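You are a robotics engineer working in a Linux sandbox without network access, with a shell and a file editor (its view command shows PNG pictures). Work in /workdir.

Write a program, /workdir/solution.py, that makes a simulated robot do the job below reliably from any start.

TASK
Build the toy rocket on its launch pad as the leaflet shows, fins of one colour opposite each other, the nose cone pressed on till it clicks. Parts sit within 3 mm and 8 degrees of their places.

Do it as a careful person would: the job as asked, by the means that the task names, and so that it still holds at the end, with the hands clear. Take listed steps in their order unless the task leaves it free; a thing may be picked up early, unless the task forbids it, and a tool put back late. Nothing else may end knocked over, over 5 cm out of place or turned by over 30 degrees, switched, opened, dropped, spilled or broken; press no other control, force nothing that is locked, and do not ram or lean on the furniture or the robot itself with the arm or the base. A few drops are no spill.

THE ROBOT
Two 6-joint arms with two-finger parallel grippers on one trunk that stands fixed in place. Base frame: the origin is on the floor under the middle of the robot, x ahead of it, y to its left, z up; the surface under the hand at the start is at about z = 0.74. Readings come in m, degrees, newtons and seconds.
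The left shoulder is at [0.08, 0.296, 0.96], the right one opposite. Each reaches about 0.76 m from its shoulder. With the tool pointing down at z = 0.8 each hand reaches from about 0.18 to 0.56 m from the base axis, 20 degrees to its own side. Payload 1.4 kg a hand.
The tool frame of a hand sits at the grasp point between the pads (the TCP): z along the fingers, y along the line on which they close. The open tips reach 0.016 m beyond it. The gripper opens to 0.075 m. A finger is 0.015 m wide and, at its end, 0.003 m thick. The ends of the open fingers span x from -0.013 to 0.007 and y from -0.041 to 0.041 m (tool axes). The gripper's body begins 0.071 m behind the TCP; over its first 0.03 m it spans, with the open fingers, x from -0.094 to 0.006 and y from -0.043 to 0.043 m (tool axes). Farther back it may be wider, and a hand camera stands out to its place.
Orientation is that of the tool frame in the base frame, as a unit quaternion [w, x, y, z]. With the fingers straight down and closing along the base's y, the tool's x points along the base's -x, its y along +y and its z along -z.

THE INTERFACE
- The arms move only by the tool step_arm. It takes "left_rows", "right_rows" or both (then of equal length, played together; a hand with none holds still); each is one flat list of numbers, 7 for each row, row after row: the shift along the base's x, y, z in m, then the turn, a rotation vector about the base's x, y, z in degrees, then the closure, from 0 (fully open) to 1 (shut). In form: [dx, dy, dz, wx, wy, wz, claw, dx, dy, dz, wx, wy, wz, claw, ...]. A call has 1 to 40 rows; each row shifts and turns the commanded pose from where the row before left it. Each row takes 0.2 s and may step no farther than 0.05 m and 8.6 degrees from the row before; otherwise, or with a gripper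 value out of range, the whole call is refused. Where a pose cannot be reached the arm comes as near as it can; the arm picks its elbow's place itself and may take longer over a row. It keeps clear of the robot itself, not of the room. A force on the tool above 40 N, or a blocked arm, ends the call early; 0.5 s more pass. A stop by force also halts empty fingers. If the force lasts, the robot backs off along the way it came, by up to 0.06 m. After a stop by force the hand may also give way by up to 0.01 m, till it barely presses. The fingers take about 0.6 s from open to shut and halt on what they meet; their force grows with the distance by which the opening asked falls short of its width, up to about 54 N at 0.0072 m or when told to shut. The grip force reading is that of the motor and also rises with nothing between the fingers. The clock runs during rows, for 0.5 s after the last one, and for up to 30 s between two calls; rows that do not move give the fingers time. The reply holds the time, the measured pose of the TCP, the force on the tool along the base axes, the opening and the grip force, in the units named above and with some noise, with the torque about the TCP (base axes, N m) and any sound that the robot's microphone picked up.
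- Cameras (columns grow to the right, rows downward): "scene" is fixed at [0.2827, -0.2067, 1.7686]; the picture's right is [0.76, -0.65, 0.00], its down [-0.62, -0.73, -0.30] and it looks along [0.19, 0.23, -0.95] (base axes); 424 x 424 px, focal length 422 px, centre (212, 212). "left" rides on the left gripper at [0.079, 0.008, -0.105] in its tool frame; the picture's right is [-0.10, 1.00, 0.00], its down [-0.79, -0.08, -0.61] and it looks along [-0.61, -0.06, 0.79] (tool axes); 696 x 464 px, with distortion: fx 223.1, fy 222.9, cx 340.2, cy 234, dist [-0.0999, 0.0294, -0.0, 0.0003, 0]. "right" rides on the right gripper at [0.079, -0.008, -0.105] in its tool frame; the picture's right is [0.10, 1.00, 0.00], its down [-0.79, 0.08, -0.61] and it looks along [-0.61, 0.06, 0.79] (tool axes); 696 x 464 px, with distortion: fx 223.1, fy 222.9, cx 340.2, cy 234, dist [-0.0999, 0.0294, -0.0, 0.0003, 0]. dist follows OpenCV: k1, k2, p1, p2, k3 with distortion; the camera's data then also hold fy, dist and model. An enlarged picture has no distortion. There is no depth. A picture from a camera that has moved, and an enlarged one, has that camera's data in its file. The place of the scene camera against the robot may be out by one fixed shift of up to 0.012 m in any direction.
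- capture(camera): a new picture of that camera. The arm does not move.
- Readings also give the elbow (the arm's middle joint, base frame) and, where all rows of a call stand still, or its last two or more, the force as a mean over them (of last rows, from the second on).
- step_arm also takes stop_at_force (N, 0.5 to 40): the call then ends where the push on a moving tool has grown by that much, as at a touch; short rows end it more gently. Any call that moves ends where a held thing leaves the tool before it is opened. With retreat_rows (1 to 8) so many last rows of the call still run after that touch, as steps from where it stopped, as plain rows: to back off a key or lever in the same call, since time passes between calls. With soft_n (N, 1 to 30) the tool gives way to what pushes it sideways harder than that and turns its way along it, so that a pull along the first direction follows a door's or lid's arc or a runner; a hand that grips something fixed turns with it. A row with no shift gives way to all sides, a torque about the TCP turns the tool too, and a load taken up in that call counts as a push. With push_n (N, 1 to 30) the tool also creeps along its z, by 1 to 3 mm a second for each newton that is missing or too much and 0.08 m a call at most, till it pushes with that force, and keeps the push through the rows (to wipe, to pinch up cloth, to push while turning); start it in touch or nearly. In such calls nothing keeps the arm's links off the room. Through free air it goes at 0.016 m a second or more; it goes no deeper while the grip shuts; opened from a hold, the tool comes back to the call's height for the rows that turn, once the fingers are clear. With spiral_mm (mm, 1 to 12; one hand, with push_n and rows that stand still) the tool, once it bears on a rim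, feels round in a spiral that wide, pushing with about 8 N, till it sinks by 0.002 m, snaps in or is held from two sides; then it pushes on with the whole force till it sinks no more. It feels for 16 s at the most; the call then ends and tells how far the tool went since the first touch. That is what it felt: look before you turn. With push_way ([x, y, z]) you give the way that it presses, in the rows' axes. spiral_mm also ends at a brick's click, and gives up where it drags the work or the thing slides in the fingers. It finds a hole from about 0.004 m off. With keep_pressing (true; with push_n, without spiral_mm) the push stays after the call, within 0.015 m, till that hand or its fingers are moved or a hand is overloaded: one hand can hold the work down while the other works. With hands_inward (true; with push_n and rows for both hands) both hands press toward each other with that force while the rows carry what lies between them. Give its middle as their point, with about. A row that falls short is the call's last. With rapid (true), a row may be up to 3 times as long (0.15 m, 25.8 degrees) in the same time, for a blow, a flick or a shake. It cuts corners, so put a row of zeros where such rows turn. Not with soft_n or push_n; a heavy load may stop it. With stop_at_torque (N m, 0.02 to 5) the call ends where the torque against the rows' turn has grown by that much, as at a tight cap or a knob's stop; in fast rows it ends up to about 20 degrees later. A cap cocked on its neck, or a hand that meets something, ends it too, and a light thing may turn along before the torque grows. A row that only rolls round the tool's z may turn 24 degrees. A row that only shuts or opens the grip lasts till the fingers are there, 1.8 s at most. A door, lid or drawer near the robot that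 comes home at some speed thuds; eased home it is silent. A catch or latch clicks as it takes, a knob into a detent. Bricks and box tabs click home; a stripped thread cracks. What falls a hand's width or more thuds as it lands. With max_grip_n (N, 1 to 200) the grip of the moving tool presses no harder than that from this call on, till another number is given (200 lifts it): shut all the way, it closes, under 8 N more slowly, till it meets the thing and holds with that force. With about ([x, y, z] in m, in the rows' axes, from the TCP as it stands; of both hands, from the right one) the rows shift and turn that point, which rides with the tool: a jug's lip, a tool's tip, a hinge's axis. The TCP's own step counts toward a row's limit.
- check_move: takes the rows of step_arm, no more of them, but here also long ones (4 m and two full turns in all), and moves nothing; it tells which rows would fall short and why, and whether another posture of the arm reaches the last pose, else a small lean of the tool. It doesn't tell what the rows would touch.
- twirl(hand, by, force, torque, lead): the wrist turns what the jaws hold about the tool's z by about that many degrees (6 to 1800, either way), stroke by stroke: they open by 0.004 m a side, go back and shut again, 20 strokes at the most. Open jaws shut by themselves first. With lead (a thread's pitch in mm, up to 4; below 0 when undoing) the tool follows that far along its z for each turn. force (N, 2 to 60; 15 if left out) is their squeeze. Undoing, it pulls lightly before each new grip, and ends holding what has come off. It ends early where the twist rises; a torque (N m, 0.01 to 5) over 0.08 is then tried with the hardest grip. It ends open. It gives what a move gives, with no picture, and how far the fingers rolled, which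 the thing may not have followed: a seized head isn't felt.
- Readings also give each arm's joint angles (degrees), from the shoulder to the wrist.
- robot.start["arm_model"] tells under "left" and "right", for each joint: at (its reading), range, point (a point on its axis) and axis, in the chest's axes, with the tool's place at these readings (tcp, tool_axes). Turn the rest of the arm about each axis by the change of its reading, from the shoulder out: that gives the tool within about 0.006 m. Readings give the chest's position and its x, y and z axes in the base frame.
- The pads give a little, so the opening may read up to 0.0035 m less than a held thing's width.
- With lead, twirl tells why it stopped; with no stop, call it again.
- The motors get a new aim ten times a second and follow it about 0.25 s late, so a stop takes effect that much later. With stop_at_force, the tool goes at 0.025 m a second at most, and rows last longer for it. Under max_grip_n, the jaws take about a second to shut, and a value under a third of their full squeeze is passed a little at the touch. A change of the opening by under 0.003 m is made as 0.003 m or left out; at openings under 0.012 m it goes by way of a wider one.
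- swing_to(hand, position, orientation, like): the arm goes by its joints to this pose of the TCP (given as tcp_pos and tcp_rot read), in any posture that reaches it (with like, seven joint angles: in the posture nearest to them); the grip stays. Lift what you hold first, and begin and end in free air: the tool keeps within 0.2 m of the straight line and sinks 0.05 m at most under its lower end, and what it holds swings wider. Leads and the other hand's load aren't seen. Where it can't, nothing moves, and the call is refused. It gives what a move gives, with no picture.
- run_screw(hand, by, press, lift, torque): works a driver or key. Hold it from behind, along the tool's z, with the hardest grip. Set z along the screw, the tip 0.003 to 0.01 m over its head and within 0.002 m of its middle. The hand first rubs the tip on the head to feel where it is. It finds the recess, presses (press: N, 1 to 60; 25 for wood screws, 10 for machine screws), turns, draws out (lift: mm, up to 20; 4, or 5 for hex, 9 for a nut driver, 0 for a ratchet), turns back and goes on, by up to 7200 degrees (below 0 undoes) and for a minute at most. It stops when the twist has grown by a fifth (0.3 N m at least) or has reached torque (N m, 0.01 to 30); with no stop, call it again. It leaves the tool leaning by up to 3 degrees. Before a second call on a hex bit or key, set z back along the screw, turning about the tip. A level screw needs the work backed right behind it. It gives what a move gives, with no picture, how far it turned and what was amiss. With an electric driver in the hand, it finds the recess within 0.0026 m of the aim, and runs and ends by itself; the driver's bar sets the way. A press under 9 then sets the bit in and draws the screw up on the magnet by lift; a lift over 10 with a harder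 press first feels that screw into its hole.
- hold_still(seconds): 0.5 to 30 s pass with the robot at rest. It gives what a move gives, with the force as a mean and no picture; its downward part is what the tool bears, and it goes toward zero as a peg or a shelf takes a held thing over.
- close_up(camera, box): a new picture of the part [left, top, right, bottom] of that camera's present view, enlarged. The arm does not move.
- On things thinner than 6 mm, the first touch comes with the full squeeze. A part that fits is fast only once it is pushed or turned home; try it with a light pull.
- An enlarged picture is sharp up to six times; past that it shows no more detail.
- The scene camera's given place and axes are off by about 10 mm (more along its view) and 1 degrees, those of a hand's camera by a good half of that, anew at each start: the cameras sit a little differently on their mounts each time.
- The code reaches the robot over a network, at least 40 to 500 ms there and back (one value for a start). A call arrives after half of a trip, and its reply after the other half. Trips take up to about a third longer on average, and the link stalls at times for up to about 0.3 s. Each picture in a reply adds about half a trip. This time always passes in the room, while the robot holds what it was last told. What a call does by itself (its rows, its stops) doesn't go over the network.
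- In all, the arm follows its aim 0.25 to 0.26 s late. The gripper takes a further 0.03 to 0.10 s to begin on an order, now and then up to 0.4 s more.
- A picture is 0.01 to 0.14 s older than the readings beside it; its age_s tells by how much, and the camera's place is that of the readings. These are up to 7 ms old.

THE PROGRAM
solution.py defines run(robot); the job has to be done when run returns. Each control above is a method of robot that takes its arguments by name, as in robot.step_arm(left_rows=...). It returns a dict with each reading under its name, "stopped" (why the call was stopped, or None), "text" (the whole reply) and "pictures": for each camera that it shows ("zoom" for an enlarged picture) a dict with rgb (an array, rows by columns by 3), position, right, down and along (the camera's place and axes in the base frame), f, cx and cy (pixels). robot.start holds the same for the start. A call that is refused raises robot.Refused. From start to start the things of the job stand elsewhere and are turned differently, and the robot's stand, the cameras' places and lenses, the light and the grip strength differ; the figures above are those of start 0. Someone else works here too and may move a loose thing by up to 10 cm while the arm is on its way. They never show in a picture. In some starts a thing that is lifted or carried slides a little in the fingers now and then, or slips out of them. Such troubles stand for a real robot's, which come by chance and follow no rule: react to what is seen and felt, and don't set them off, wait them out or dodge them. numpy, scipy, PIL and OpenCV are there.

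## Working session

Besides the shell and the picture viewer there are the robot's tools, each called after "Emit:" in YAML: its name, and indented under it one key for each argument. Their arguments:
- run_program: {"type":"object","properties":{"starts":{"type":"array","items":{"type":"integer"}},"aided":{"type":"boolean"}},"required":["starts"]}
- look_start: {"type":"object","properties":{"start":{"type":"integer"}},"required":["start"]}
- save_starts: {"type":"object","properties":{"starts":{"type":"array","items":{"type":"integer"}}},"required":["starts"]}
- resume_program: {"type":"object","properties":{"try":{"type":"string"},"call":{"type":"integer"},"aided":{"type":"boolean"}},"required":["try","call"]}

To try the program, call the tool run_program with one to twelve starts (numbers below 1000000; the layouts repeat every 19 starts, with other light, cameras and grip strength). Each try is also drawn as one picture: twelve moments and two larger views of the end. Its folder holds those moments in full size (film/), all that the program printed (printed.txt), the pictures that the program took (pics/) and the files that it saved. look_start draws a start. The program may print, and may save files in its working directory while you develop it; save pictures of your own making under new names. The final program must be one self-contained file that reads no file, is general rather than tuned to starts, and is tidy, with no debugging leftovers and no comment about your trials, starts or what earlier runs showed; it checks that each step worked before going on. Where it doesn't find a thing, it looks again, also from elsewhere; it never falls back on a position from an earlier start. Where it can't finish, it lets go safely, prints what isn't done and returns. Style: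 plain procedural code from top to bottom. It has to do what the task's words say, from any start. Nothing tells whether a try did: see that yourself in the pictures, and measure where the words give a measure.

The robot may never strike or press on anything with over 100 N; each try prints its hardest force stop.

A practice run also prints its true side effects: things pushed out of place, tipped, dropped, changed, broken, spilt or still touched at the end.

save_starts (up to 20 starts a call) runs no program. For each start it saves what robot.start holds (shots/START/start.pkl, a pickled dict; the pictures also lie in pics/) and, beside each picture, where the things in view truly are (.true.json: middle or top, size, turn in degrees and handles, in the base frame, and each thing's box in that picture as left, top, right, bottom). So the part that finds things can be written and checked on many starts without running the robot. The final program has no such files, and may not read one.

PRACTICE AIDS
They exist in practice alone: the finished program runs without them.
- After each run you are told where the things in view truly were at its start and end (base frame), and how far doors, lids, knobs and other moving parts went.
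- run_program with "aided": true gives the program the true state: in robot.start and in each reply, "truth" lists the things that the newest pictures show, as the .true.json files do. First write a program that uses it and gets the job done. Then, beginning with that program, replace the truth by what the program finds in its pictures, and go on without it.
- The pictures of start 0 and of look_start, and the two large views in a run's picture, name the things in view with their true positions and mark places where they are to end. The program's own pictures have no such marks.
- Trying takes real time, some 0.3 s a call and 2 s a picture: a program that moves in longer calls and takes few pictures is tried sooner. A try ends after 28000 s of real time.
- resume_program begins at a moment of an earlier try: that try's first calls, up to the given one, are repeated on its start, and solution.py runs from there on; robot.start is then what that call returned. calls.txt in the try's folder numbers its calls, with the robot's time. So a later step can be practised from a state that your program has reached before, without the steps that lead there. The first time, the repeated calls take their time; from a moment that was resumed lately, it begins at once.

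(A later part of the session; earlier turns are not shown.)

View /tmp/m039.png

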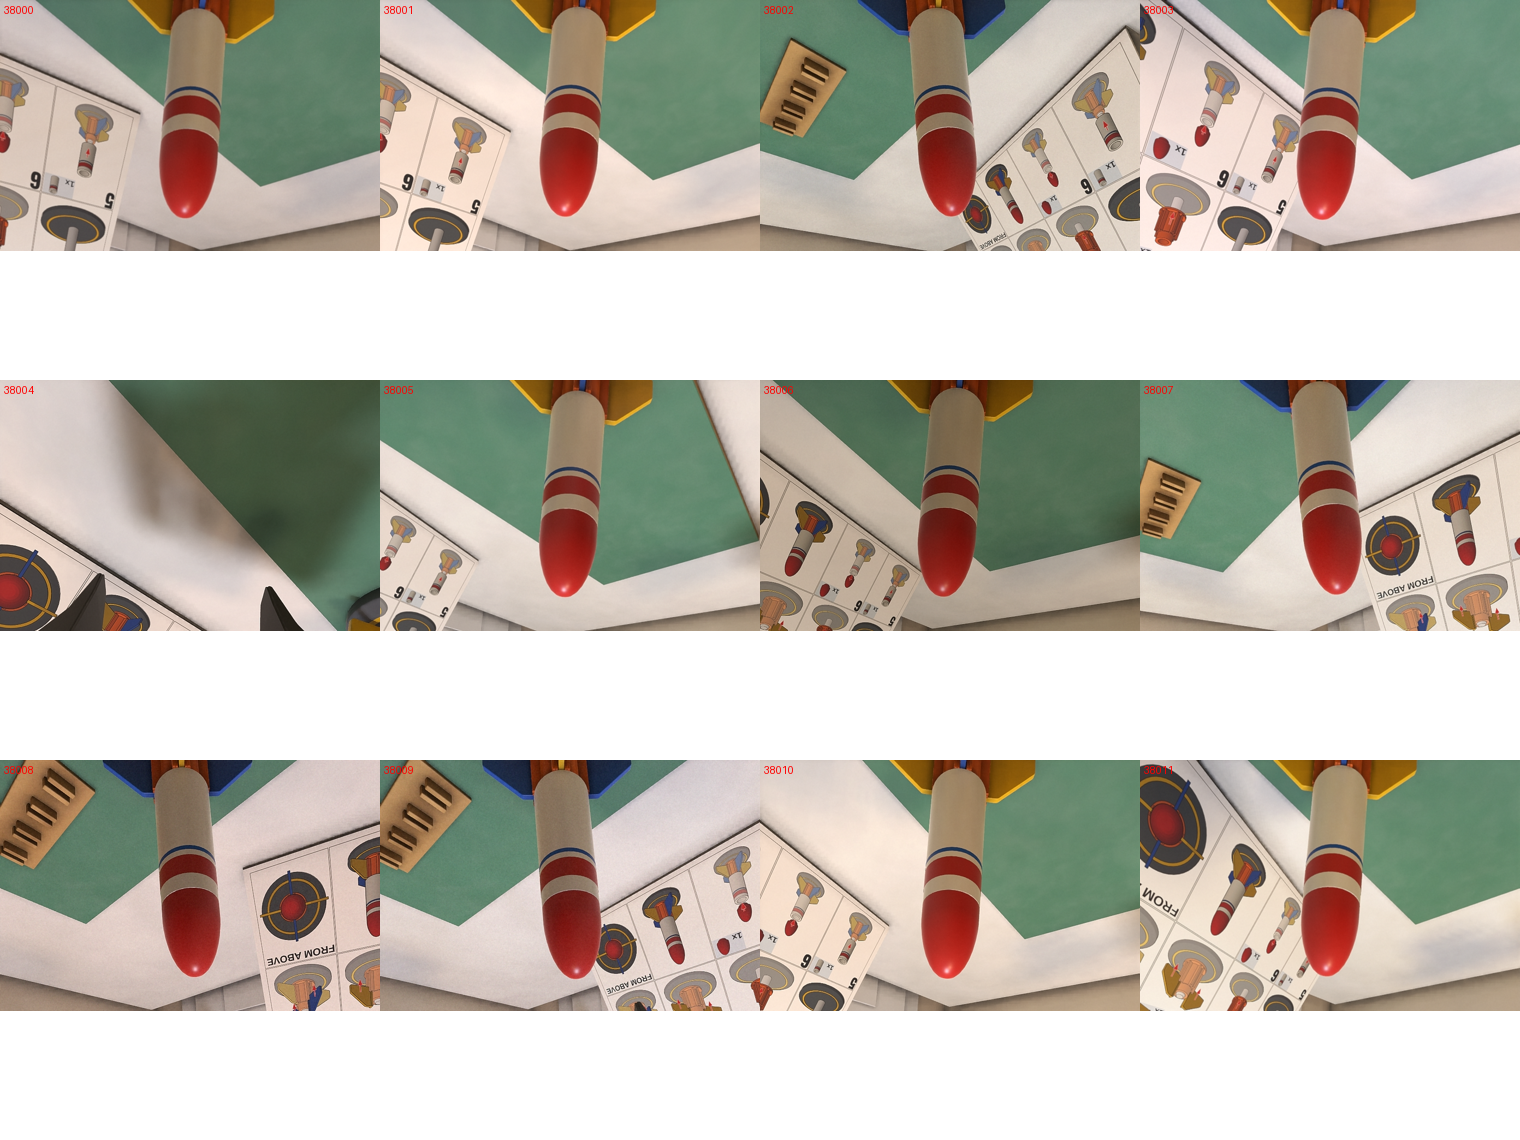

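Emit:
run_program:
  starts: [38012,38013,38014,38015,38016,38017,38018]

```text
start 38012: the program ran to its end; ended at 1093 s after 544 calls; force stops 0; side effects: none; picture: runs/040_start38012/film.png
truly, at the start (base frame, m): launch pad middle [0.576, 0.037, 0.791], turned -13.0 degrees; fin hub middle [0.403, -0.001, 0.782], turned 102.0 degrees; yellow rocket fin middle [0.441, -0.127, 0.775], turned 179.0 degrees; blue rocket fin middle [0.44, -0.163, 0.775], turned 179.0 degrees; yellow rocket fin middle [0.44, -0.199, 0.775], turned 179.0 degrees; blue rocket fin middle [0.439, -0.235, 0.775], turned 179.0 degrees; rocket body tube middle [0.361, 0.272, 0.796], turned 116.0 degrees; nose cone middle [0.538, 0.31, 0.769], turned 72.0 degrees; fin holder middle [0.438, -0.181, 0.756], turned -91.0 degrees; green project board middle [0.433, 0.009, 0.744], turned -91.0 degrees
truly, at the end (base frame, m): launch pad middle [0.368, 0.119, 0.791], turned -10.0 degrees; fin hub middle [0.368, 0.119, 0.796], turned 55.0 degrees; yellow rocket fin middle [0.337, 0.141, 0.789], turned 145.0 degrees; blue rocket fin middle [0.39, 0.15, 0.789], turned 55.0 degrees; yellow rocket fin middle [0.399, 0.097, 0.789], turned -35.0 degrees; blue rocket fin middle [0.346, 0.088, 0.789], turned -125.0 degrees; rocket body tube middle [0.369, 0.119, 0.86], turned 89.0 degrees; nose cone middle [0.369, 0.119, 0.929], turned -156.0 degrees; fin holder middle [0.439, -0.182, 0.756], turned -90.0 degrees
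Trouble: the left arm was stopped in row 11 (left hand): the held thing left the tool; the commanded pose is now the measured one
The rocket is built.

start 38013: the program ran to its end; ended at 930 s after 430 calls; force stops 0; side effects: none; picture: runs/040_start38013/film.png
truly, at the start (base frame, m): launch pad middle [0.488, -0.101, 0.791], turned 65.0 degrees; fin hub middle [0.304, 0.128, 0.782], turned -111.0 degrees; yellow rocket fin middle [0.357, -0.151, 0.775], turned -180.0 degrees; blue rocket fin middle [0.357, -0.187, 0.775], turned -180.0 degrees; yellow rocket fin middle [0.357, -0.223, 0.775], turned -180.0 degrees; blue rocket fin middle [0.357, -0.259, 0.775], turned -180.0 degrees; rocket body tube middle [0.471, 0.209, 0.796], turned -56.0 degrees; nose cone middle [0.581, 0.039, 0.76], turned -139.0 degrees; fin holder middle [0.355, -0.205, 0.756], turned -90.0 degrees; green project board middle [0.345, -0.015, 0.744], turned -90.0 degrees; rocket leaflet middle [0.716, -0.111, 0.873], turned -84.0 degrees
truly, at the end (base frame, m): launch pad middle [0.395, 0.033, 0.791], turned 91.0 degrees; fin hub middle [0.395, 0.033, 0.796], turned -43.0 degrees; yellow rocket fin middle [0.423, 0.008, 0.789], turned -43.0 degrees; blue rocket fin middle [0.421, 0.061, 0.789], turned 47.0 degrees; yellow rocket fin middle [0.367, 0.059, 0.789], turned 137.0 degrees; blue rocket fin middle [0.369, 0.005, 0.789], turned -133.0 degrees; rocket body tube middle [0.395, 0.033, 0.86], turned -84.0 degrees; nose cone middle [0.395, 0.033, 0.929], turned 37.0 degrees; fin holder middle [0.354, -0.202, 0.756], turned -89.0 degrees; green project board middle [0.345, -0.015, 0.744], turned -90.0 degrees
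The rocket is built.

start 38014: the program ran to its end; ended at 1431 s after 837 calls; force stops 0; side effects: none; picture: runs/040_start38014/film.png
truly, at the start (base frame, m): launch pad middle [0.525, 0.037, 0.791], turned -162.0 degrees; fin hub middle [0.375, 0.024, 0.782], turned 163.0 degrees; yellow rocket fin middle [0.414, -0.225, 0.775], turned -178.0 degrees; blue rocket fin middle [0.415, -0.261, 0.775], turned -178.0 degrees; yellow rocket fin middle [0.417, -0.297, 0.775], turned -178.0 degrees; blue rocket fin middle [0.418, -0.333, 0.775], turned -178.0 degrees; rocket body tube middle [0.443, 0.211, 0.796], turned -151.0 degrees; nose cone middle [0.314, 0.119, 0.769], turned 25.0 degrees; fin holder middle [0.414, -0.279, 0.756], turned -88.0 degrees; green project board middle [0.398, -0.09, 0.744], turned -88.0 degrees
truly, at the end (base frame, m): launch pad middle [0.39, 0.034, 0.791], turned -161.0 degrees; fin hub middle [0.391, 0.034, 0.796], turned 43.0 degrees; yellow rocket fin middle [0.365, 0.062, 0.789], turned 133.0 degrees; blue rocket fin middle [0.419, 0.06, 0.789], turned 43.0 degrees; yellow rocket fin middle [0.417, 0.006, 0.789], turned -47.0 degrees; blue rocket fin middle [0.363, 0.008, 0.789], turned -137.0 degrees; rocket body tube middle [0.39, 0.034, 0.86], turned 178.0 degrees; nose cone middle [0.697, 0.344, 0.76], turned 33.0 degrees; fin holder middle [0.415, -0.282, 0.756], turned -89.0 degrees; green project board middle [0.398, -0.09, 0.744], turned -88.0 degrees
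Trouble: the hub is not where it was
Trouble: the left arm was stopped in row 32 (left hand): the held thing left the tool; the commanded pose is now the measured one
Trouble: can't find the cone
Trouble: can't find the cone
Trouble: can't find the cone
Trouble: can't find the cone
Trouble: can't find the cone
Trouble: can't find the cone
Not done: the nose cone

start 38015: the program ran to its end; ended at 1219 s after 727 calls; force stops 0; side effects: none; picture: runs/040_start38015/film.png
truly, at the start (base frame, m): launch pad middle [0.403, 0.027, 0.791], turned -134.0 degrees; fin hub middle [0.255, -0.043, 0.782], turned -78.0 degrees; yellow rocket fin middle [0.304, -0.133, 0.775], turned -178.0 degrees; blue rocket fin middle [0.305, -0.169, 0.775], turned -178.0 degrees; yellow rocket fin middle [0.306, -0.205, 0.775], turned -178.0 degrees; blue rocket fin middle [0.307, -0.241, 0.775], turned -178.0 degrees; rocket body tube middle [0.27, 0.263, 0.796], turned -142.0 degrees; nose cone middle [0.376, 0.252, 0.769], turned -149.0 degrees; fin holder middle [0.304, -0.187, 0.756], turned -88.0 degrees; green project board middle [0.289, 0.003, 0.744], turned -88.0 degrees; rocket leaflet middle [0.671, -0.03, 0.873], turned -108.0 degrees
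truly, at the end (base frame, m): launch pad middle [0.373, 0.039, 0.791], turned -135.0 degrees; fin hub middle [0.373, 0.039, 0.796], turned 48.0 degrees; yellow rocket fin middle [0.401, 0.013, 0.789], turned -42.0 degrees; blue rocket fin middle [0.399, 0.067, 0.789], turned 48.0 degrees; yellow rocket fin middle [0.345, 0.065, 0.789], turned 138.0 degrees; blue rocket fin middle [0.348, 0.011, 0.789], turned -132.0 degrees; rocket body tube middle [0.373, 0.038, 0.86], turned -164.0 degrees; nose cone middle [0.373, 0.038, 0.929], turned 90.0 degrees; fin holder middle [0.304, -0.187, 0.756], turned -89.0 degrees
Trouble: the first blue fin won't go onto the hub
The rocket is built.

start 38016: the program ran to its end; ended at 1230 s after 629 calls; force stops 0; side effects: none; picture: runs/040_start38016/film.png
truly, at the start (base frame, m): launch pad middle [0.424, 0.061, 0.791], turned 98.0 degrees; fin hub middle [0.219, 0.002, 0.782], turned 67.0 degrees; yellow rocket fin middle [0.314, -0.12, 0.775], turned 174.0 degrees; blue rocket fin middle [0.31, -0.156, 0.775], turned 174.0 degrees; yellow rocket fin middle [0.307, -0.192, 0.775], turned 174.0 degrees; blue rocket fin middle [0.303, -0.228, 0.775], turned 174.0 degrees; rocket body tube middle [0.314, 0.267, 0.796], turned 6.0 degrees; nose cone middle [0.414, 0.211, 0.769], turned 61.0 degrees; fin holder middle [0.307, -0.174, 0.756], turned -96.0 degrees; green project board middle [0.315, 0.016, 0.744], turned -96.0 degrees; rocket leaflet middle [0.675, -0.129, 0.873], turned -108.0 degrees
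truly, at the end (base frame, m): launch pad middle [0.389, 0.031, 0.791], turned 102.0 degrees; fin hub middle [0.389, 0.031, 0.796], turned 135.0 degrees; yellow rocket fin middle [0.416, 0.004, 0.789], turned -45.0 degrees; blue rocket fin middle [0.416, 0.058, 0.789], turned 45.0 degrees; yellow rocket fin middle [0.362, 0.058, 0.789], turned 135.0 degrees; blue rocket fin middle [0.362, 0.004, 0.789], turned -135.0 degrees; rocket body tube middle [0.389, 0.031, 0.86], turned -24.0 degrees; nose cone middle [0.389, 0.031, 0.929], turned 121.0 degrees; fin holder middle [0.306, -0.174, 0.756], turned -95.0 degrees; green project board middle [0.315, 0.016, 0.744], turned -96.0 degrees
Trouble: the fingers have missed the hub
The rocket is built.

start 38017: the program ran to its end; ended at 894 s after 450 calls; force stops 0; side effects: none; picture: runs/040_start38017/film.png
truly, at the start (base frame, m): launch pad middle [0.559, -0.117, 0.791], turned 5.0 degrees; fin hub middle [0.429, -0.073, 0.782], turned 145.0 degrees; yellow rocket fin middle [0.416, -0.193, 0.775], turned -179.0 degrees; blue rocket fin middle [0.416, -0.229, 0.775], turned -179.0 degrees; yellow rocket fin middle [0.416, -0.265, 0.775], turned -179.0 degrees; blue rocket fin middle [0.417, -0.301, 0.775], turned -179.0 degrees; rocket body tube middle [0.496, 0.257, 0.796], turned -40.0 degrees; nose cone middle [0.387, 0.237, 0.769], turned -67.0 degrees; green project board middle [0.402, -0.057, 0.744], turned -89.0 degrees; fin holder middle [0.415, -0.247, 0.756], turned -89.0 degrees
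truly, at the end (base frame, m): launch pad middle [0.38, 0.06, 0.791], turned 30.0 degrees; fin hub middle [0.38, 0.06, 0.796], turned -132.0 degrees; yellow rocket fin middle [0.408, 0.034, 0.789], turned -42.0 degrees; blue rocket fin middle [0.405, 0.088, 0.789], turned 48.0 degrees; yellow rocket fin middle [0.351, 0.086, 0.789], turned 138.0 degrees; blue rocket fin middle [0.354, 0.032, 0.789], turned -132.0 degrees; rocket body tube middle [0.379, 0.059, 0.86], turned -74.0 degrees; nose cone middle [0.379, 0.059, 0.929], turned 127.0 degrees; fin holder middle [0.414, -0.246, 0.756], turned -89.0 degrees; green project board middle [0.402, -0.057, 0.744], turned -89.0 degrees
The rocket is built.

start 38018: the program ran to its end; ended at 1165 s after 597 calls; force stops 0; side effects: none; picture: runs/040_start38018/film.png
truly, at the start (base frame, m): launch pad middle [0.496, 0.048, 0.791], turned -9.0 degrees; fin hub middle [0.263, 0.055, 0.782], turned -91.0 degrees; yellow rocket fin middle [0.361, -0.123, 0.775], turned 178.0 degrees; blue rocket fin middle [0.36, -0.159, 0.775], turned 178.0 degrees; yellow rocket fin middle [0.359, -0.195, 0.775], turned 178.0 degrees; blue rocket fin middle [0.358, -0.231, 0.775], turned 178.0 degrees; rocket body tube middle [0.378, 0.209, 0.796], turned -160.0 degrees; nose cone middle [0.318, 0.298, 0.769], turned -94.0 degrees; fin holder middle [0.357, -0.177, 0.756], turned -92.0 degrees; green project board middle [0.354, 0.013, 0.744], turned -92.0 degrees
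truly, at the end (base frame, m): launch pad middle [0.399, 0.038, 0.791], turned -7.0 degrees; fin hub middle [0.399, 0.037, 0.796], turned -44.0 degrees; yellow rocket fin middle [0.427, 0.011, 0.789], turned -44.0 degrees; blue rocket fin middle [0.425, 0.065, 0.789], turned 46.0 degrees; yellow rocket fin middle [0.372, 0.064, 0.789], turned 137.0 degrees; blue rocket fin middle [0.373, 0.01, 0.789], turned -133.0 degrees; rocket body tube middle [0.4, 0.037, 0.86], turned 173.0 degrees; nose cone middle [0.4, 0.037, 0.929], turned 156.0 degrees; fin holder middle [0.358, -0.175, 0.756], turned -92.0 degrees; green project board middle [0.354, 0.013, 0.744], turned -92.0 degrees
Trouble: the second blue fin won't go onto the hub
The rocket is built.
```

View /workdir/runs/040_start38014/film.png

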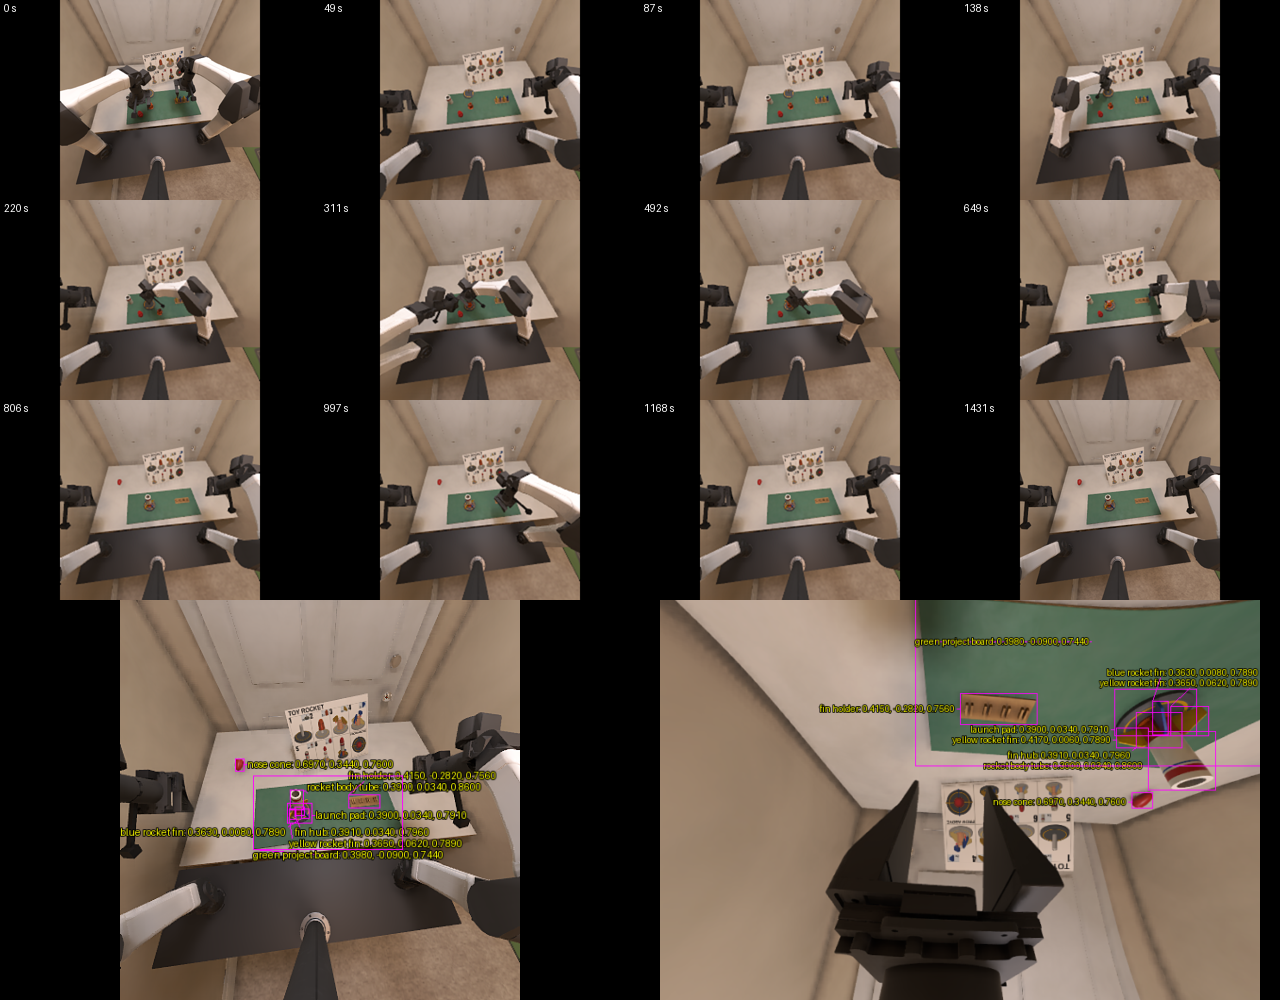

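```bash
cd /workdir && wc -l dev/p*.py && head -5 runs/040_start38014/calls.txt | cut -c1-250; grep -n -i "left the tool" runs/0[34]*/calls.txt | cut -c1-260 | head -30
```

```text
   116 dev/p0_base.py
   390 dev/p1_vision.py
   216 dev/p2_arm.py
   150 dev/p3_room.py
   344 dev/p4_look.py
   143 dev/p5_survey.py
   439 dev/p6_grip.py
   155 dev/p7_fit.py
   369 dev/p8_job.py
    12 dev/plot.py
  2334 total
1 2.9 s step_arm
2 7.3 s step_arm
3 11.2 s step_arm
4 11.4 s close_up
5 11.8 s close_up
```

```bash
cd /workdir && cat dev/p6_grip.py
```

```text
from p5_survey import *


# ---------------------------------------------------------------- choosing a grip
# A grip is the tool's pose in the axes of the thing. Grips are offered as (cost, arm, grip), and the places
# where a thing may end by a function of the arm and the grip that gives (cost, pose of the thing).

def backed(T, distance):
    """The tool's pose drawn back from T, half way between straight up and along its fingers."""
    way = UP - T[:3, 2]
    return shifted(T, distance * unit(way - T[:3, 1] * (way @ T[:3, 1])))


def upright(point, yaw=0):
    return pose(rz(yaw), point)


def width_between(shape, grip):
    """How wide the shape is where the pads meet it."""
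    probes = block((-4, 0, 4), np.arange(-40, 40, 0.4), np.arange(-4, 15, 3)) * MM
    points = apply(grip, probes)
    inside = np.any([(points @ planes[:, :3].T + planes[:, 3]).max(1) < 0.0002 for planes in shape["solids"]], axis=0)
    return np.ptp(probes[inside, 1]) if inside.any() else 0.0


def opening_for(width):
    """How wide to open the fingers round something of this width."""
    return min(0.075, 0.017 + 1.35 * width)


def strain(room, arm, goal, opening, but, floor=None):
    """How unfit a pose is: infinite if out of reach, and growing as the room round the arm gets tight."""
    q = posture(arm, goal)
    if q is None:
        return np.inf
    free = clearance(room, arm, q, opening, None, but, floor, alone=True)
    return 3 * ramp(joint_room(arm, q), 15, 3) ** 2 + max(0, 0.02 - free) / 0.005 + 20 * (free < 0.004)


def floor_for(room, thing, T):
    """How low the fingers may go to grip the thing at this pose. For a flat fin they touch the board."""
    return min(room["floor"], foot_of(thing["shape"], T)) - 0.012 * (is_fin(thing) and tilt(T) > 45)


def best_target(room, arm, name, grip, targets, bound=np.inf):
    """The target that suits this grip best, with its cost."""
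    thing, best = room["things"][name], (bound, None)
    opening = opening_for(width_between(thing["shape"], grip))
    options = [(cost + room["doubt"] * room["dice"].random(), target) for cost, target in targets(arm, grip)]
    for cost, target in sorted(options, key=lambda t: t[0]):
        on_rocket = size((target - room["things"]["pad"]["T"])[:2, 3]) < 0.02
        but = [name] + rocket_parts(room) * int(on_rocket)
        for goal in (target @ grip, shifted(target @ grip, 0.025 * UP), backed(target @ grip, 0.04)):
            if cost < best[0]:
                cost += strain(room, arm, goal, opening, but, floor_for(room, thing, target)) / 2
        best = min(best, (cost, target), key=lambda b: b[0])
    return best


def plan_grip(room, name, grips, targets=None):
    """The best of the grips for both taking the thing and bringing it to one of its targets.
    After a failure, chance has a say, so that another way is tried."""
    thing, best = room["things"][name], (np.inf, None, None)
    grips = [(cost + room["doubt"] * room["dice"].random(), arm, grip) for cost, arm, grip in grips]
    for cost, arm, grip in sorted(grips, key=lambda g: g[0]):
        for back in (0, 0.025, 0.06):
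            if cost < best[0]:
                cost += strain(room, arm, backed(thing["T"] @ grip, back), opening_for(width_between(thing["shape"], grip)),
                               [name], floor_for(room, thing, thing["T"])) / (1 + (back > 0))
        if targets and cost < best[0]:
            extra, target = best_target(room, arm, name, grip, targets, best[0] - cost)
            cost += np.inf if target is None else extra
        best = min(best, (cost, arm, grip), key=lambda b: b[0])
    note("plan", name, best[0], *([best[1]["side"], (thing["T"] @ best[2])[:3, 2], best[2][:3, 3] * 1e3] if best[1] else []))  # DEV
    return best


def top_grips(room, name, height, leans, cost=0):
    """Grips across a round, standing thing from above."""
    T = room["things"][name]["T"]
    level = turn_onto(T[:3, 2], UP * np.sign(T[2, 2])) @ T[:3, :3]
    return [(cost + abs(aside) / 30 + abs(lean - leans[0]) / 20, arm,
             pose(level.T @ hand_turn(bearing(arm, T[:3, 3]) + aside, lean), [0, 0, height]))
            for arm in room["arms"] for aside in (0, -20, 20, -40, 40, -65, 65, -90, 90) for lean in leans]


def side_grips(room, name, height):
    """Grips across a round thing that lies on its side."""
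    T, grips = room["things"][name]["T"], []
    for flip, lean, roll in block((0, 180), (-30, -22, -12, 0, 12, 25, 35, 45), (0, -18, 18)):
        tool = pose(hand_turn(heading(T[:3, 2]) + flip, lean) @ rx(roll), apply(T, height * UP))
        grips.append((abs(lean) / 60 + abs(roll) / 8, inv(T) @ tool @ pose(p=[0, 0, -0.004 - abs(roll) / 3000])))
    return [(cost, arm, grip) for arm in room["arms"] for cost, grip in grips]


def rail_grips(room):
    """Grips across the rails of the standing hub."""
    T = room["things"]["hub"]["T"]
    return [(abs(wrapped(heading(T[:3, 0]) + yaw - bearing(arm, T[:3, 3]))) / 50 + abs(lean - 25) / 20, arm,
             pose(hand_turn(yaw, lean), [0, 0, 0.04]))
            for arm in room["arms"] for yaw in (0, 90, 180, 270) for lean in (25, 15, 35, 5, -5, -15)]


def face_grips(room):
    """The right hand's grips on a fin's faces, which leave its root free."""
    return [(abs(lean - 35) / 10, room["arms"][1], pose(hand_turn(180, lean), [x, 0, 0.032]))
            for lean, x in ((35, 0.026), (25, 0.028), (45, 0.025), (17, 0.0305), (10, 0.033))]


def edge_grips(room, name):
    """Grips from above on the root and the tip of a fin that is not in the holder."""
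    T, grips = room["things"][name]["T"], []
    slope = turn_onto(T[:3, 0] * [1, 1, 0], T[:3, 0])
    for side, lean, height in block((-90, 90), (5, 15, -5, 25, -15), (0.008, 0.013)):
        tool = pose(slope @ hand_turn(heading(T[:3, 0]) + side, lean), apply(T, [0.022, 0, height]) + 0.011 * UP)
        grips.append((abs(lean) / 10 + 100 * height + 12 * (tilt(T) < 65), inv(T) @ tool))
    return [(cost, arm, grip) for arm in room["arms"] for cost, grip in grips]


def grips_for(room, name):
    """The ways to take the named part as it stands or lies."""
    thing = room["things"][name]
    slant = tilt(thing["T"])
    if is_fin(thing):
        return face_grips(room) * int(slant < 65) + edge_grips(room, name) * int(not thing["on"])
    if slant > 140:
        return top_grips(room, name, 0.02, (45, 55, -30))
    if slant > 45:
        return side_grips(room, name, dict(pad=0.05, hub=0.036, tube=0.068, cone=0.027)[name])
    if name == "hub":
        return rail_grips(room) + top_grips(room, name, 0.069, (20, 5, -10, -22), 2)
    leans = dict(pad=(30, 20, 40, 50), tube=(28, 20, 36, 10), cone=(25, 15, 35, 45))
    return top_grips(room, name, dict(pad=0.062, tube=0.078, cone=0.03)[name], leans[name])


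def spun_targets(T, step=15, centre=None, lean=100):
    """Targets for a thing that may end at this pose, or turned by so many steps about the vertical.
    The best are those where the hand faces away from its shoulder and doesn't lean far."""
    centre = T[:3, 3] if centre is None else centre
    options = [turned(T, rz(yaw), centre) for yaw in range(0, 360, step)]

    def targets(arm, grip):
        tools = [(option @ grip, option) for option in options]
        return [(abs(wrapped(heading(tool[:3, 1]) - 90 - bearing(arm, centre))) / 40 + max(0, 115 - tilt(tool)) / 10, option)
                for tool, option in tools if tilt(tool) > 180 - lean]
    return targets


def free_place(room, name, radius, near):
    """A place on the board for the named thing, near the given one and clear of the others."""
    best, others = (np.inf,), loose_things(room, [name])
    for x in np.arange(0.28, 0.5, 0.01):
        for y in np.arange(-0.2, 0.3, 0.01):
            cost = size((np.array([x, y]) - near) * [1 + (x < 0.365) + (x > 0.445), 1])
            if cost < best[0]:
                ball = np.array([[x, y, room["floor"] + z, radius] for z in (0.002, 0.02, 0.04)])
                gaps = np.array([distance_to(thing, ball) for thing in others])
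                inside = cv2.pointPolygonTest(room["board"], (x, y), True) - radius
                cost += 1.5 * np.sum((0.04 - gaps).clip(0)) + 10 * np.sum((0.015 - gaps).clip(0))
                best = min(best, (cost + 5 * max(0, 0.003 - inside), x, y))
    note("free place", name, np.array(best))  # DEV
    return np.array([best[1], best[2], room["floor"]])


def handy_targets(room, name):
    """Targets on free parts of the board from where the thing is easily taken: standing if that can be
    done, or else lying across the arm's way, and in another way than it has lain there.
    A standing fin points its tip at the right arm. As a last resort, a held thing goes down as it hangs."""
    thing = room["things"][name]
    shape, before, middle = thing["shape"], thing["T"], middle_of(thing)
    sides = (-0.17, 0.23) if middle[1] < -0.1 and not is_fin(thing) else (0.23, -0.17)
    sites = [free_place(room, name, 0.056 if name == "pad" else 0.04, (0.37, y)) for y in sides]

    def bother(T, site):
        if is_fin(thing) and tilt(T) < 45:
            return abs(wrapped(heading(-T[:3, 0]) - bearing(room["arms"][1], site))) / 8 + 25 * (site[1] > 0.1)
        outward = np.sign(site[1] - room["things"]["pad"]["T"][1, 3])
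        ways = np.array([0, 180]) if is_fin(thing) else np.array([90, 240]) * outward
        same = size(middle[:2] - site[:2]) < 0.05 and T[:3, 2] @ before[:3, 2] > 0.8
        lying = 10 * (name != "cone") + 10 * same + np.abs(wrapped(heading(T[:3, 2]) - ways)).min() / 15
        return lying * (tilt(T) > 45) + 15 * (site is sites[1])

    def targets(arm, grip):
        spin, options = (heading(grip[:3, 1]) + 90) * shape["round"], []
        slants = [(0, slant @ rz(flip - spin)) for slant in shape["rests"] if slant[2, 2] > -0.5
                  for flip in ((0, 180) if slant[2, 2] < 0.9 and not is_fin(thing) else (0,))]
        for extra, slant in slants + [(40, hand_turn(0, 25) @ grip[:3, :3].T)] * (arm["holds"] == name):
            for site in sites:
                T = pose(slant, site - [*(slant @ shape["middle"])[:2], foot_of(shape, pose(slant))])
                spun = spun_targets(T, centre=site, lean=80)(arm, grip)
                options += [(extra + cost + bother(option, site), option) for cost, option in spun]
        return options
    return targets


# ---------------------------------------------------------------- taking and putting down

def back_off(arm, distance):
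    """Draws the hand back, and towards the shoulder if it must."""
    here = tool_pose(arm)
    for drift in (0, 0.3, 0.7):
        goal = shifted(backed(here, distance), drift * distance * unit(arm["points"][1] - here[:3, 3]))
        if tool_line(arm, arm["q"], goal):
            return glide(arm, goal, free=False)


def give_way(room, arm, least, distance):
    """Draws the hand away if it has less than so much room from the other arm. Its aim moves in
    a straight line, with no lead for the friction, as the robot may let it come no nearer at all."""
    if room_between(arm, arm_balls(arm, arm["q"], arm["width"])) > least:
        return
    here, load, best = tool_pose(arm, arm["aim"]), load_of(room, arm), (-np.inf, None)
    for way in (-here[:3, 2], *block((-1, 0, 1), (0, side_of(arm)), (0, 1))):
        path = way.any() and tool_line(arm, arm["aim"], shifted(here, distance * unit(way)), 0.007)
        if path:
            gain = np.mean([clearance(room, arm, q, load=load) for q in path])
            best = max(best, (gain + 0.003 * room["doubt"] * room["dice"].random(), path), key=lambda b: b[0])
    note("give way", arm["side"], room_between(arm, arm_balls(arm, arm["q"], arm["width"])) * 1e3, best[0] * 1e3)  # DEV
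    if best[1]:
        play(arm, best[1] + best[1][-1:])


def get_clear(room, arm):
    """Takes the hand out of a tight place. From among the parts it goes upwards; else the way that gives room."""
    here, load, outward = tool_pose(arm), load_of(room, arm), np.array([0, side_of(arm), 0])
    if clearance(room, arm, arm["q"], load=load) > 0.02:
        return
    ways = [UP, UP - here[:3, 2], UP + outward, UP + unit(arm["points"][1] - here[:3, 3]), outward]
    paths = [path for path in (tool_line(arm, arm["q"], shifted(here, 0.06 * unit(way)), 0.007) for way in ways) if path]
    if clearance(room, arm, arm["q"], load=load, alone=True) > 0.004:
        paths.sort(key=lambda path: -min(0.015, clearance(room, arm, path[-1], load=load)))
    if paths:
        follow(arm, paths[0], free=False)


def close_on(room, arm, name, grip, force=30):
    """Brings the open fingers round the thing and shuts them."""
    thing, helper = room["things"][name], arm["other"]
    width = width_between(thing["shape"], grip)
    if not helper["holds"]:
        go_home(room, helper)
    set_jaws(arm, opening_for(width))
    travel(room, arm, backed(thing["T"] @ grip, 0.06))
    for back in (0.022, 0):
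        before = thing["T"]
        if thing["on"] and is_fin(thing):
            proud = stands_proud(room, spot(room, arm, thing["on"][0], beside=name), name)
            if proud == np.inf:
                raise Trouble("the %s is not where it was" % name)
            thing["T"] = thing["T"] @ pose(p=proud * UP * (proud > 0.002))
        else:
            spot(room, arm, name)
        thing["T"] = nearest_alike(thing["shape"], thing["T"], before)
        settle(arm, backed(thing["T"] @ grip, back), 0.002 if back else 0.0012, free=back > 0)
    note("at grip", name, gap(tool_pose(arm), thing["T"] @ grip)[:3] * 1e3)  # DEV
    relax(arm)
    set_jaws(arm, 0, force)
    note("width", arm["width"] * 1e3, "of", width * 1e3, arm["reply"][arm["side"] + "_finger_force"])  # DEV
    if abs(arm["width"] - width + 0.001) > min(0.1 * width + 0.0015, 0.0045):
        set_jaws(arm, opening_for(width))
        back_off(arm, 0.05)
        raise Trouble("the fingers have missed the %s" % name)
    arm.update(holds=name, grip=inv(tool_pose(arm)) @ thing["T"], held_width=arm["width"])
    thing["sightings"] = []


def held_pose(arm):
    return tool_pose(arm) @ arm["grip"]


def carry_to(arm, T):
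    """The tool's pose that puts the held thing at this pose."""
    return T @ inv(arm["grip"])


def carry(room, arm, T):
    """Brings the held thing to this pose, with the other arm out of the way."""
    go_home(room, arm["other"])
    travel(room, arm, carry_to(arm, T))


def centred(arm, shape, T):
    """The pose nearest to T at which the thing is midway between the fingers and square to them."""
    across, middle = tool_pose(arm)[:3, 1], apply(T, shape["middle"])
    axis = T[:3, np.abs(across @ T[:3, :3]).argmax() if "fin" in shape else 2]
    along = across * (axis @ across)
    T = turned(T, turn_onto(axis, along if "fin" in shape else axis - along), middle)
    return shifted(T, across * ((tool_pose(arm)[:3, 3] - middle) @ across))


def see_held(room, arm):
    """Looks how the held thing sits in the fingers, for it may have slid or swung between them.
    Tells whether it is seen there."""
    thing, tool, fits = room["things"][arm["holds"]], tool_pose(arm), []
    thing["T"] = centred(arm, thing["shape"], held_pose(arm))
    view = photograph(arm, middle_of(thing) - 0.008 * UP, 2.2 * (thing["shape"]["reach"] + 0.016))
    for sunk, angle in [(0, 0), (0.014, 0), (0.028, 0), (0, 15), (0, -15), (0.014, 25), (0.014, -25),
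                        (0, 35), (0, -35), (0, 60), (0, -60)]:
        guess = turned(shifted(thing["T"], -sunk * UP), turn(tool[:3, 1] * angle * DEG), tool[:3, 3])
        fits.append(sight(room, view, arm["holds"], centred(arm, thing["shape"], guess), 0.011 if angle == 0 else 0.018))
        if fits[-1][1] > 0.65:
            break
    T, score = best_fit(fits)
    if score > 0.45:
        thing["T"], arm["grip"] = T, inv(tool) @ T
    return score > 0.45


def held_well(room, arm):
    """Looks whether the held thing is still well between the pads. A fin is held by their tips."""
    thing = room["things"][arm["holds"]]
    return see_held(room, arm) and distance_to(thing, np.r_[tool_pose(arm)[:3, 3], 0][None]) < 0.007 + 0.009 * is_fin(thing)


def take(room, name, plan):
    """Picks the thing up as planned. Gives the arm."""
    _, arm, grip = plan
    if arm is None:
        raise Trouble("no hand can take the %s" % name)
    close_on(room, arm, name, grip, 200 if name == "pad" else 30)
    room["things"][name].update(on=None, raised=0.0)
    arm["lift"] = 3.5 * (name == "pad")
    raised = shifted(tool_pose(arm), (0.055 if is_fin(room["things"][name]) else 0.035) * UP)
    glide(arm, raised if tool_line(arm, arm["q"], raised) else backed(tool_pose(arm), 0.035), 0.007, free=False)
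    if not see_held(room, arm):
        raise Trouble("the %s can't be seen in the fingers" % name)
    return arm


def target_for(room, arm, targets):
    """The best target for the held thing, or None if the arm reaches none."""
    note("target", arm["holds"], best_target(room, arm, arm["holds"], inv(arm["grip"]), targets)[0])  # DEV
    return best_target(room, arm, arm["holds"], inv(arm["grip"]), targets)[1]


def let_go(room, arm, retreat=0.05):
    """Opens the fingers without strain and draws the hand back."""
    thing = room["things"][arm["holds"]]
    arm["lift"] = 0.0
    relax(arm)
    thing["T"], arm["holds"] = held_pose(arm), None
    if thing["on"] and not is_fin(thing):
        base, place = thing["on"]
        thing["on"] = base, upright(place[:3, 3], heading((inv(room["things"][base]["T"]) @ thing["T"])[:3, 0]))
    carry_along(room)
    set_jaws(arm, opening_for(arm["width"]))
    back_off(arm, retreat)


def put_down(room, arm, targets=None):
    """Sets the held thing on the board at the best of the targets, or else in a handy way. One that
    isn't seen in the fingers goes down in steps till it is felt to touch."""
    name = arm["holds"]
    targets = targets or handy_targets(room, name)
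    for _ in range(3):
        target, grip = target_for(room, arm, targets), arm["grip"]
        if target is None:
            raise Trouble("the %s can't be set down" % name)
        carry(room, arm, shifted(target, 0.035 * UP))
        seen = see_held(room, arm)
        slip = gap(inv(grip), inv(arm["grip"]))
        if size(slip[:3]) < 0.006 and size(slip[3:]) < 7 * DEG:
            break
    for height in [0.008] if seen else np.arange(0.028, 0, -0.007):
        settle(arm, carry_to(arm, shifted(target, height * UP)), 0.003, 3, free=seen)
        if held_pose(arm)[2, 3] > target[2, 3] + height + 0.004:
            break
    glide(arm, carry_to(arm, shifted(target, (height - 0.012) * UP)), 0.005, free=False)
    note("put down", gap(held_pose(arm), target) / [MM, MM, MM, DEG, DEG, DEG])  # DEV
    let_go(room, arm)
    spot(room, arm, name)


def fetch(room, name, targets):
    """Takes the part so that it can be brought to one of the targets. Where no grip serves well for
    that, the part is first set down in a handier way. Gives the arm and the target."""
    for detours in range(4):
        arm = holding(room, name)
        if not arm:
            grips = grips_for(room, name)
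            plan = direct = plan_grip(room, name, grips, targets)
            if direct[0] > 6 + 8 * detours:
                detour = plan_grip(room, name, grips, handy_targets(room, name))
                plan = detour if detour[0] + 2 < direct[0] else direct
            arm = take(room, name, plan)
            if plan is not direct:
                put_down(room, arm)
                continue
        target = target_for(room, arm, targets)
        if target is not None:
            return arm, target
        put_down(room, arm)
    raise Trouble("the %s can't be brought to its place" % name)


def hand_over(room, name):
    """The left hand holds a fin by its edges. It offers the fin to the right hand, which takes it by its faces."""
    left, right = room["arms"]
    best = (np.inf,)
    for yaw, lean, roll in block((-100, -70, -40), (25, 45, 65), range(-120, 121, 20)):
        offer = pose(hand_turn(yaw, lean) @ rz(roll), [0.36, 0.02, 0.95])
        burden = strain(room, left, offer, 0.07, []) + strain(room, left, offer @ pose(p=-0.04 * UP), 0.07, [])
        for cost, _, grip in face_grips(room)[:3]:
            goal = offer @ left["grip"] @ grip
            if burden + cost < best[0]:
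                cost += burden + strain(room, right, goal, 0.022, []) + strain(room, right, backed(goal, 0.06), 0.022, [])
                best = min(best, (cost, offer, grip), key=lambda b: b[0])
    note("hand over", best[0])  # DEV
    if best[0] > 20:
        return put_down(room, left)
    go_home(room, right)
    travel(room, left, best[1])
    see_held(room, left)
    close_on(room, right, name, best[2])
    left["holds"] = None
    set_jaws(left, 0.06)
    glide(left, tool_pose(left) @ pose(p=-0.04 * UP), free=False)
    go_home(room, left)
    see_held(room, right)


def fetch_fin(room, name):
    """Gets the fin into the right hand, held by its faces. One that is held by its edges is handed over,
    if the left hand's fingers leave room for that, or else set down anew."""
    (left, right), fin = room["arms"], room["things"][name]
    for _ in range(8):
        if left["holds"] and abs(left["grip"][2, 1]) > 0.85:
            hand_over(room, name)
        elif left["holds"]:
            put_down(room, left)
        elif right["holds"] and right["width"] > 0.02:
            put_down(room, right)
        elif right["holds"]:
            return
        else:
            grips = [(cost + 5 * (arm is right), arm, grip) for cost, arm, grip in grips_for(room, name)]
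            targets = None if fin["on"] or tilt(fin["T"]) > 65 else handy_targets(room, name)
            take(room, name, plan_grip(room, name, grips, targets))
    raise Trouble("the %s can't be taken by its faces" % name)
```

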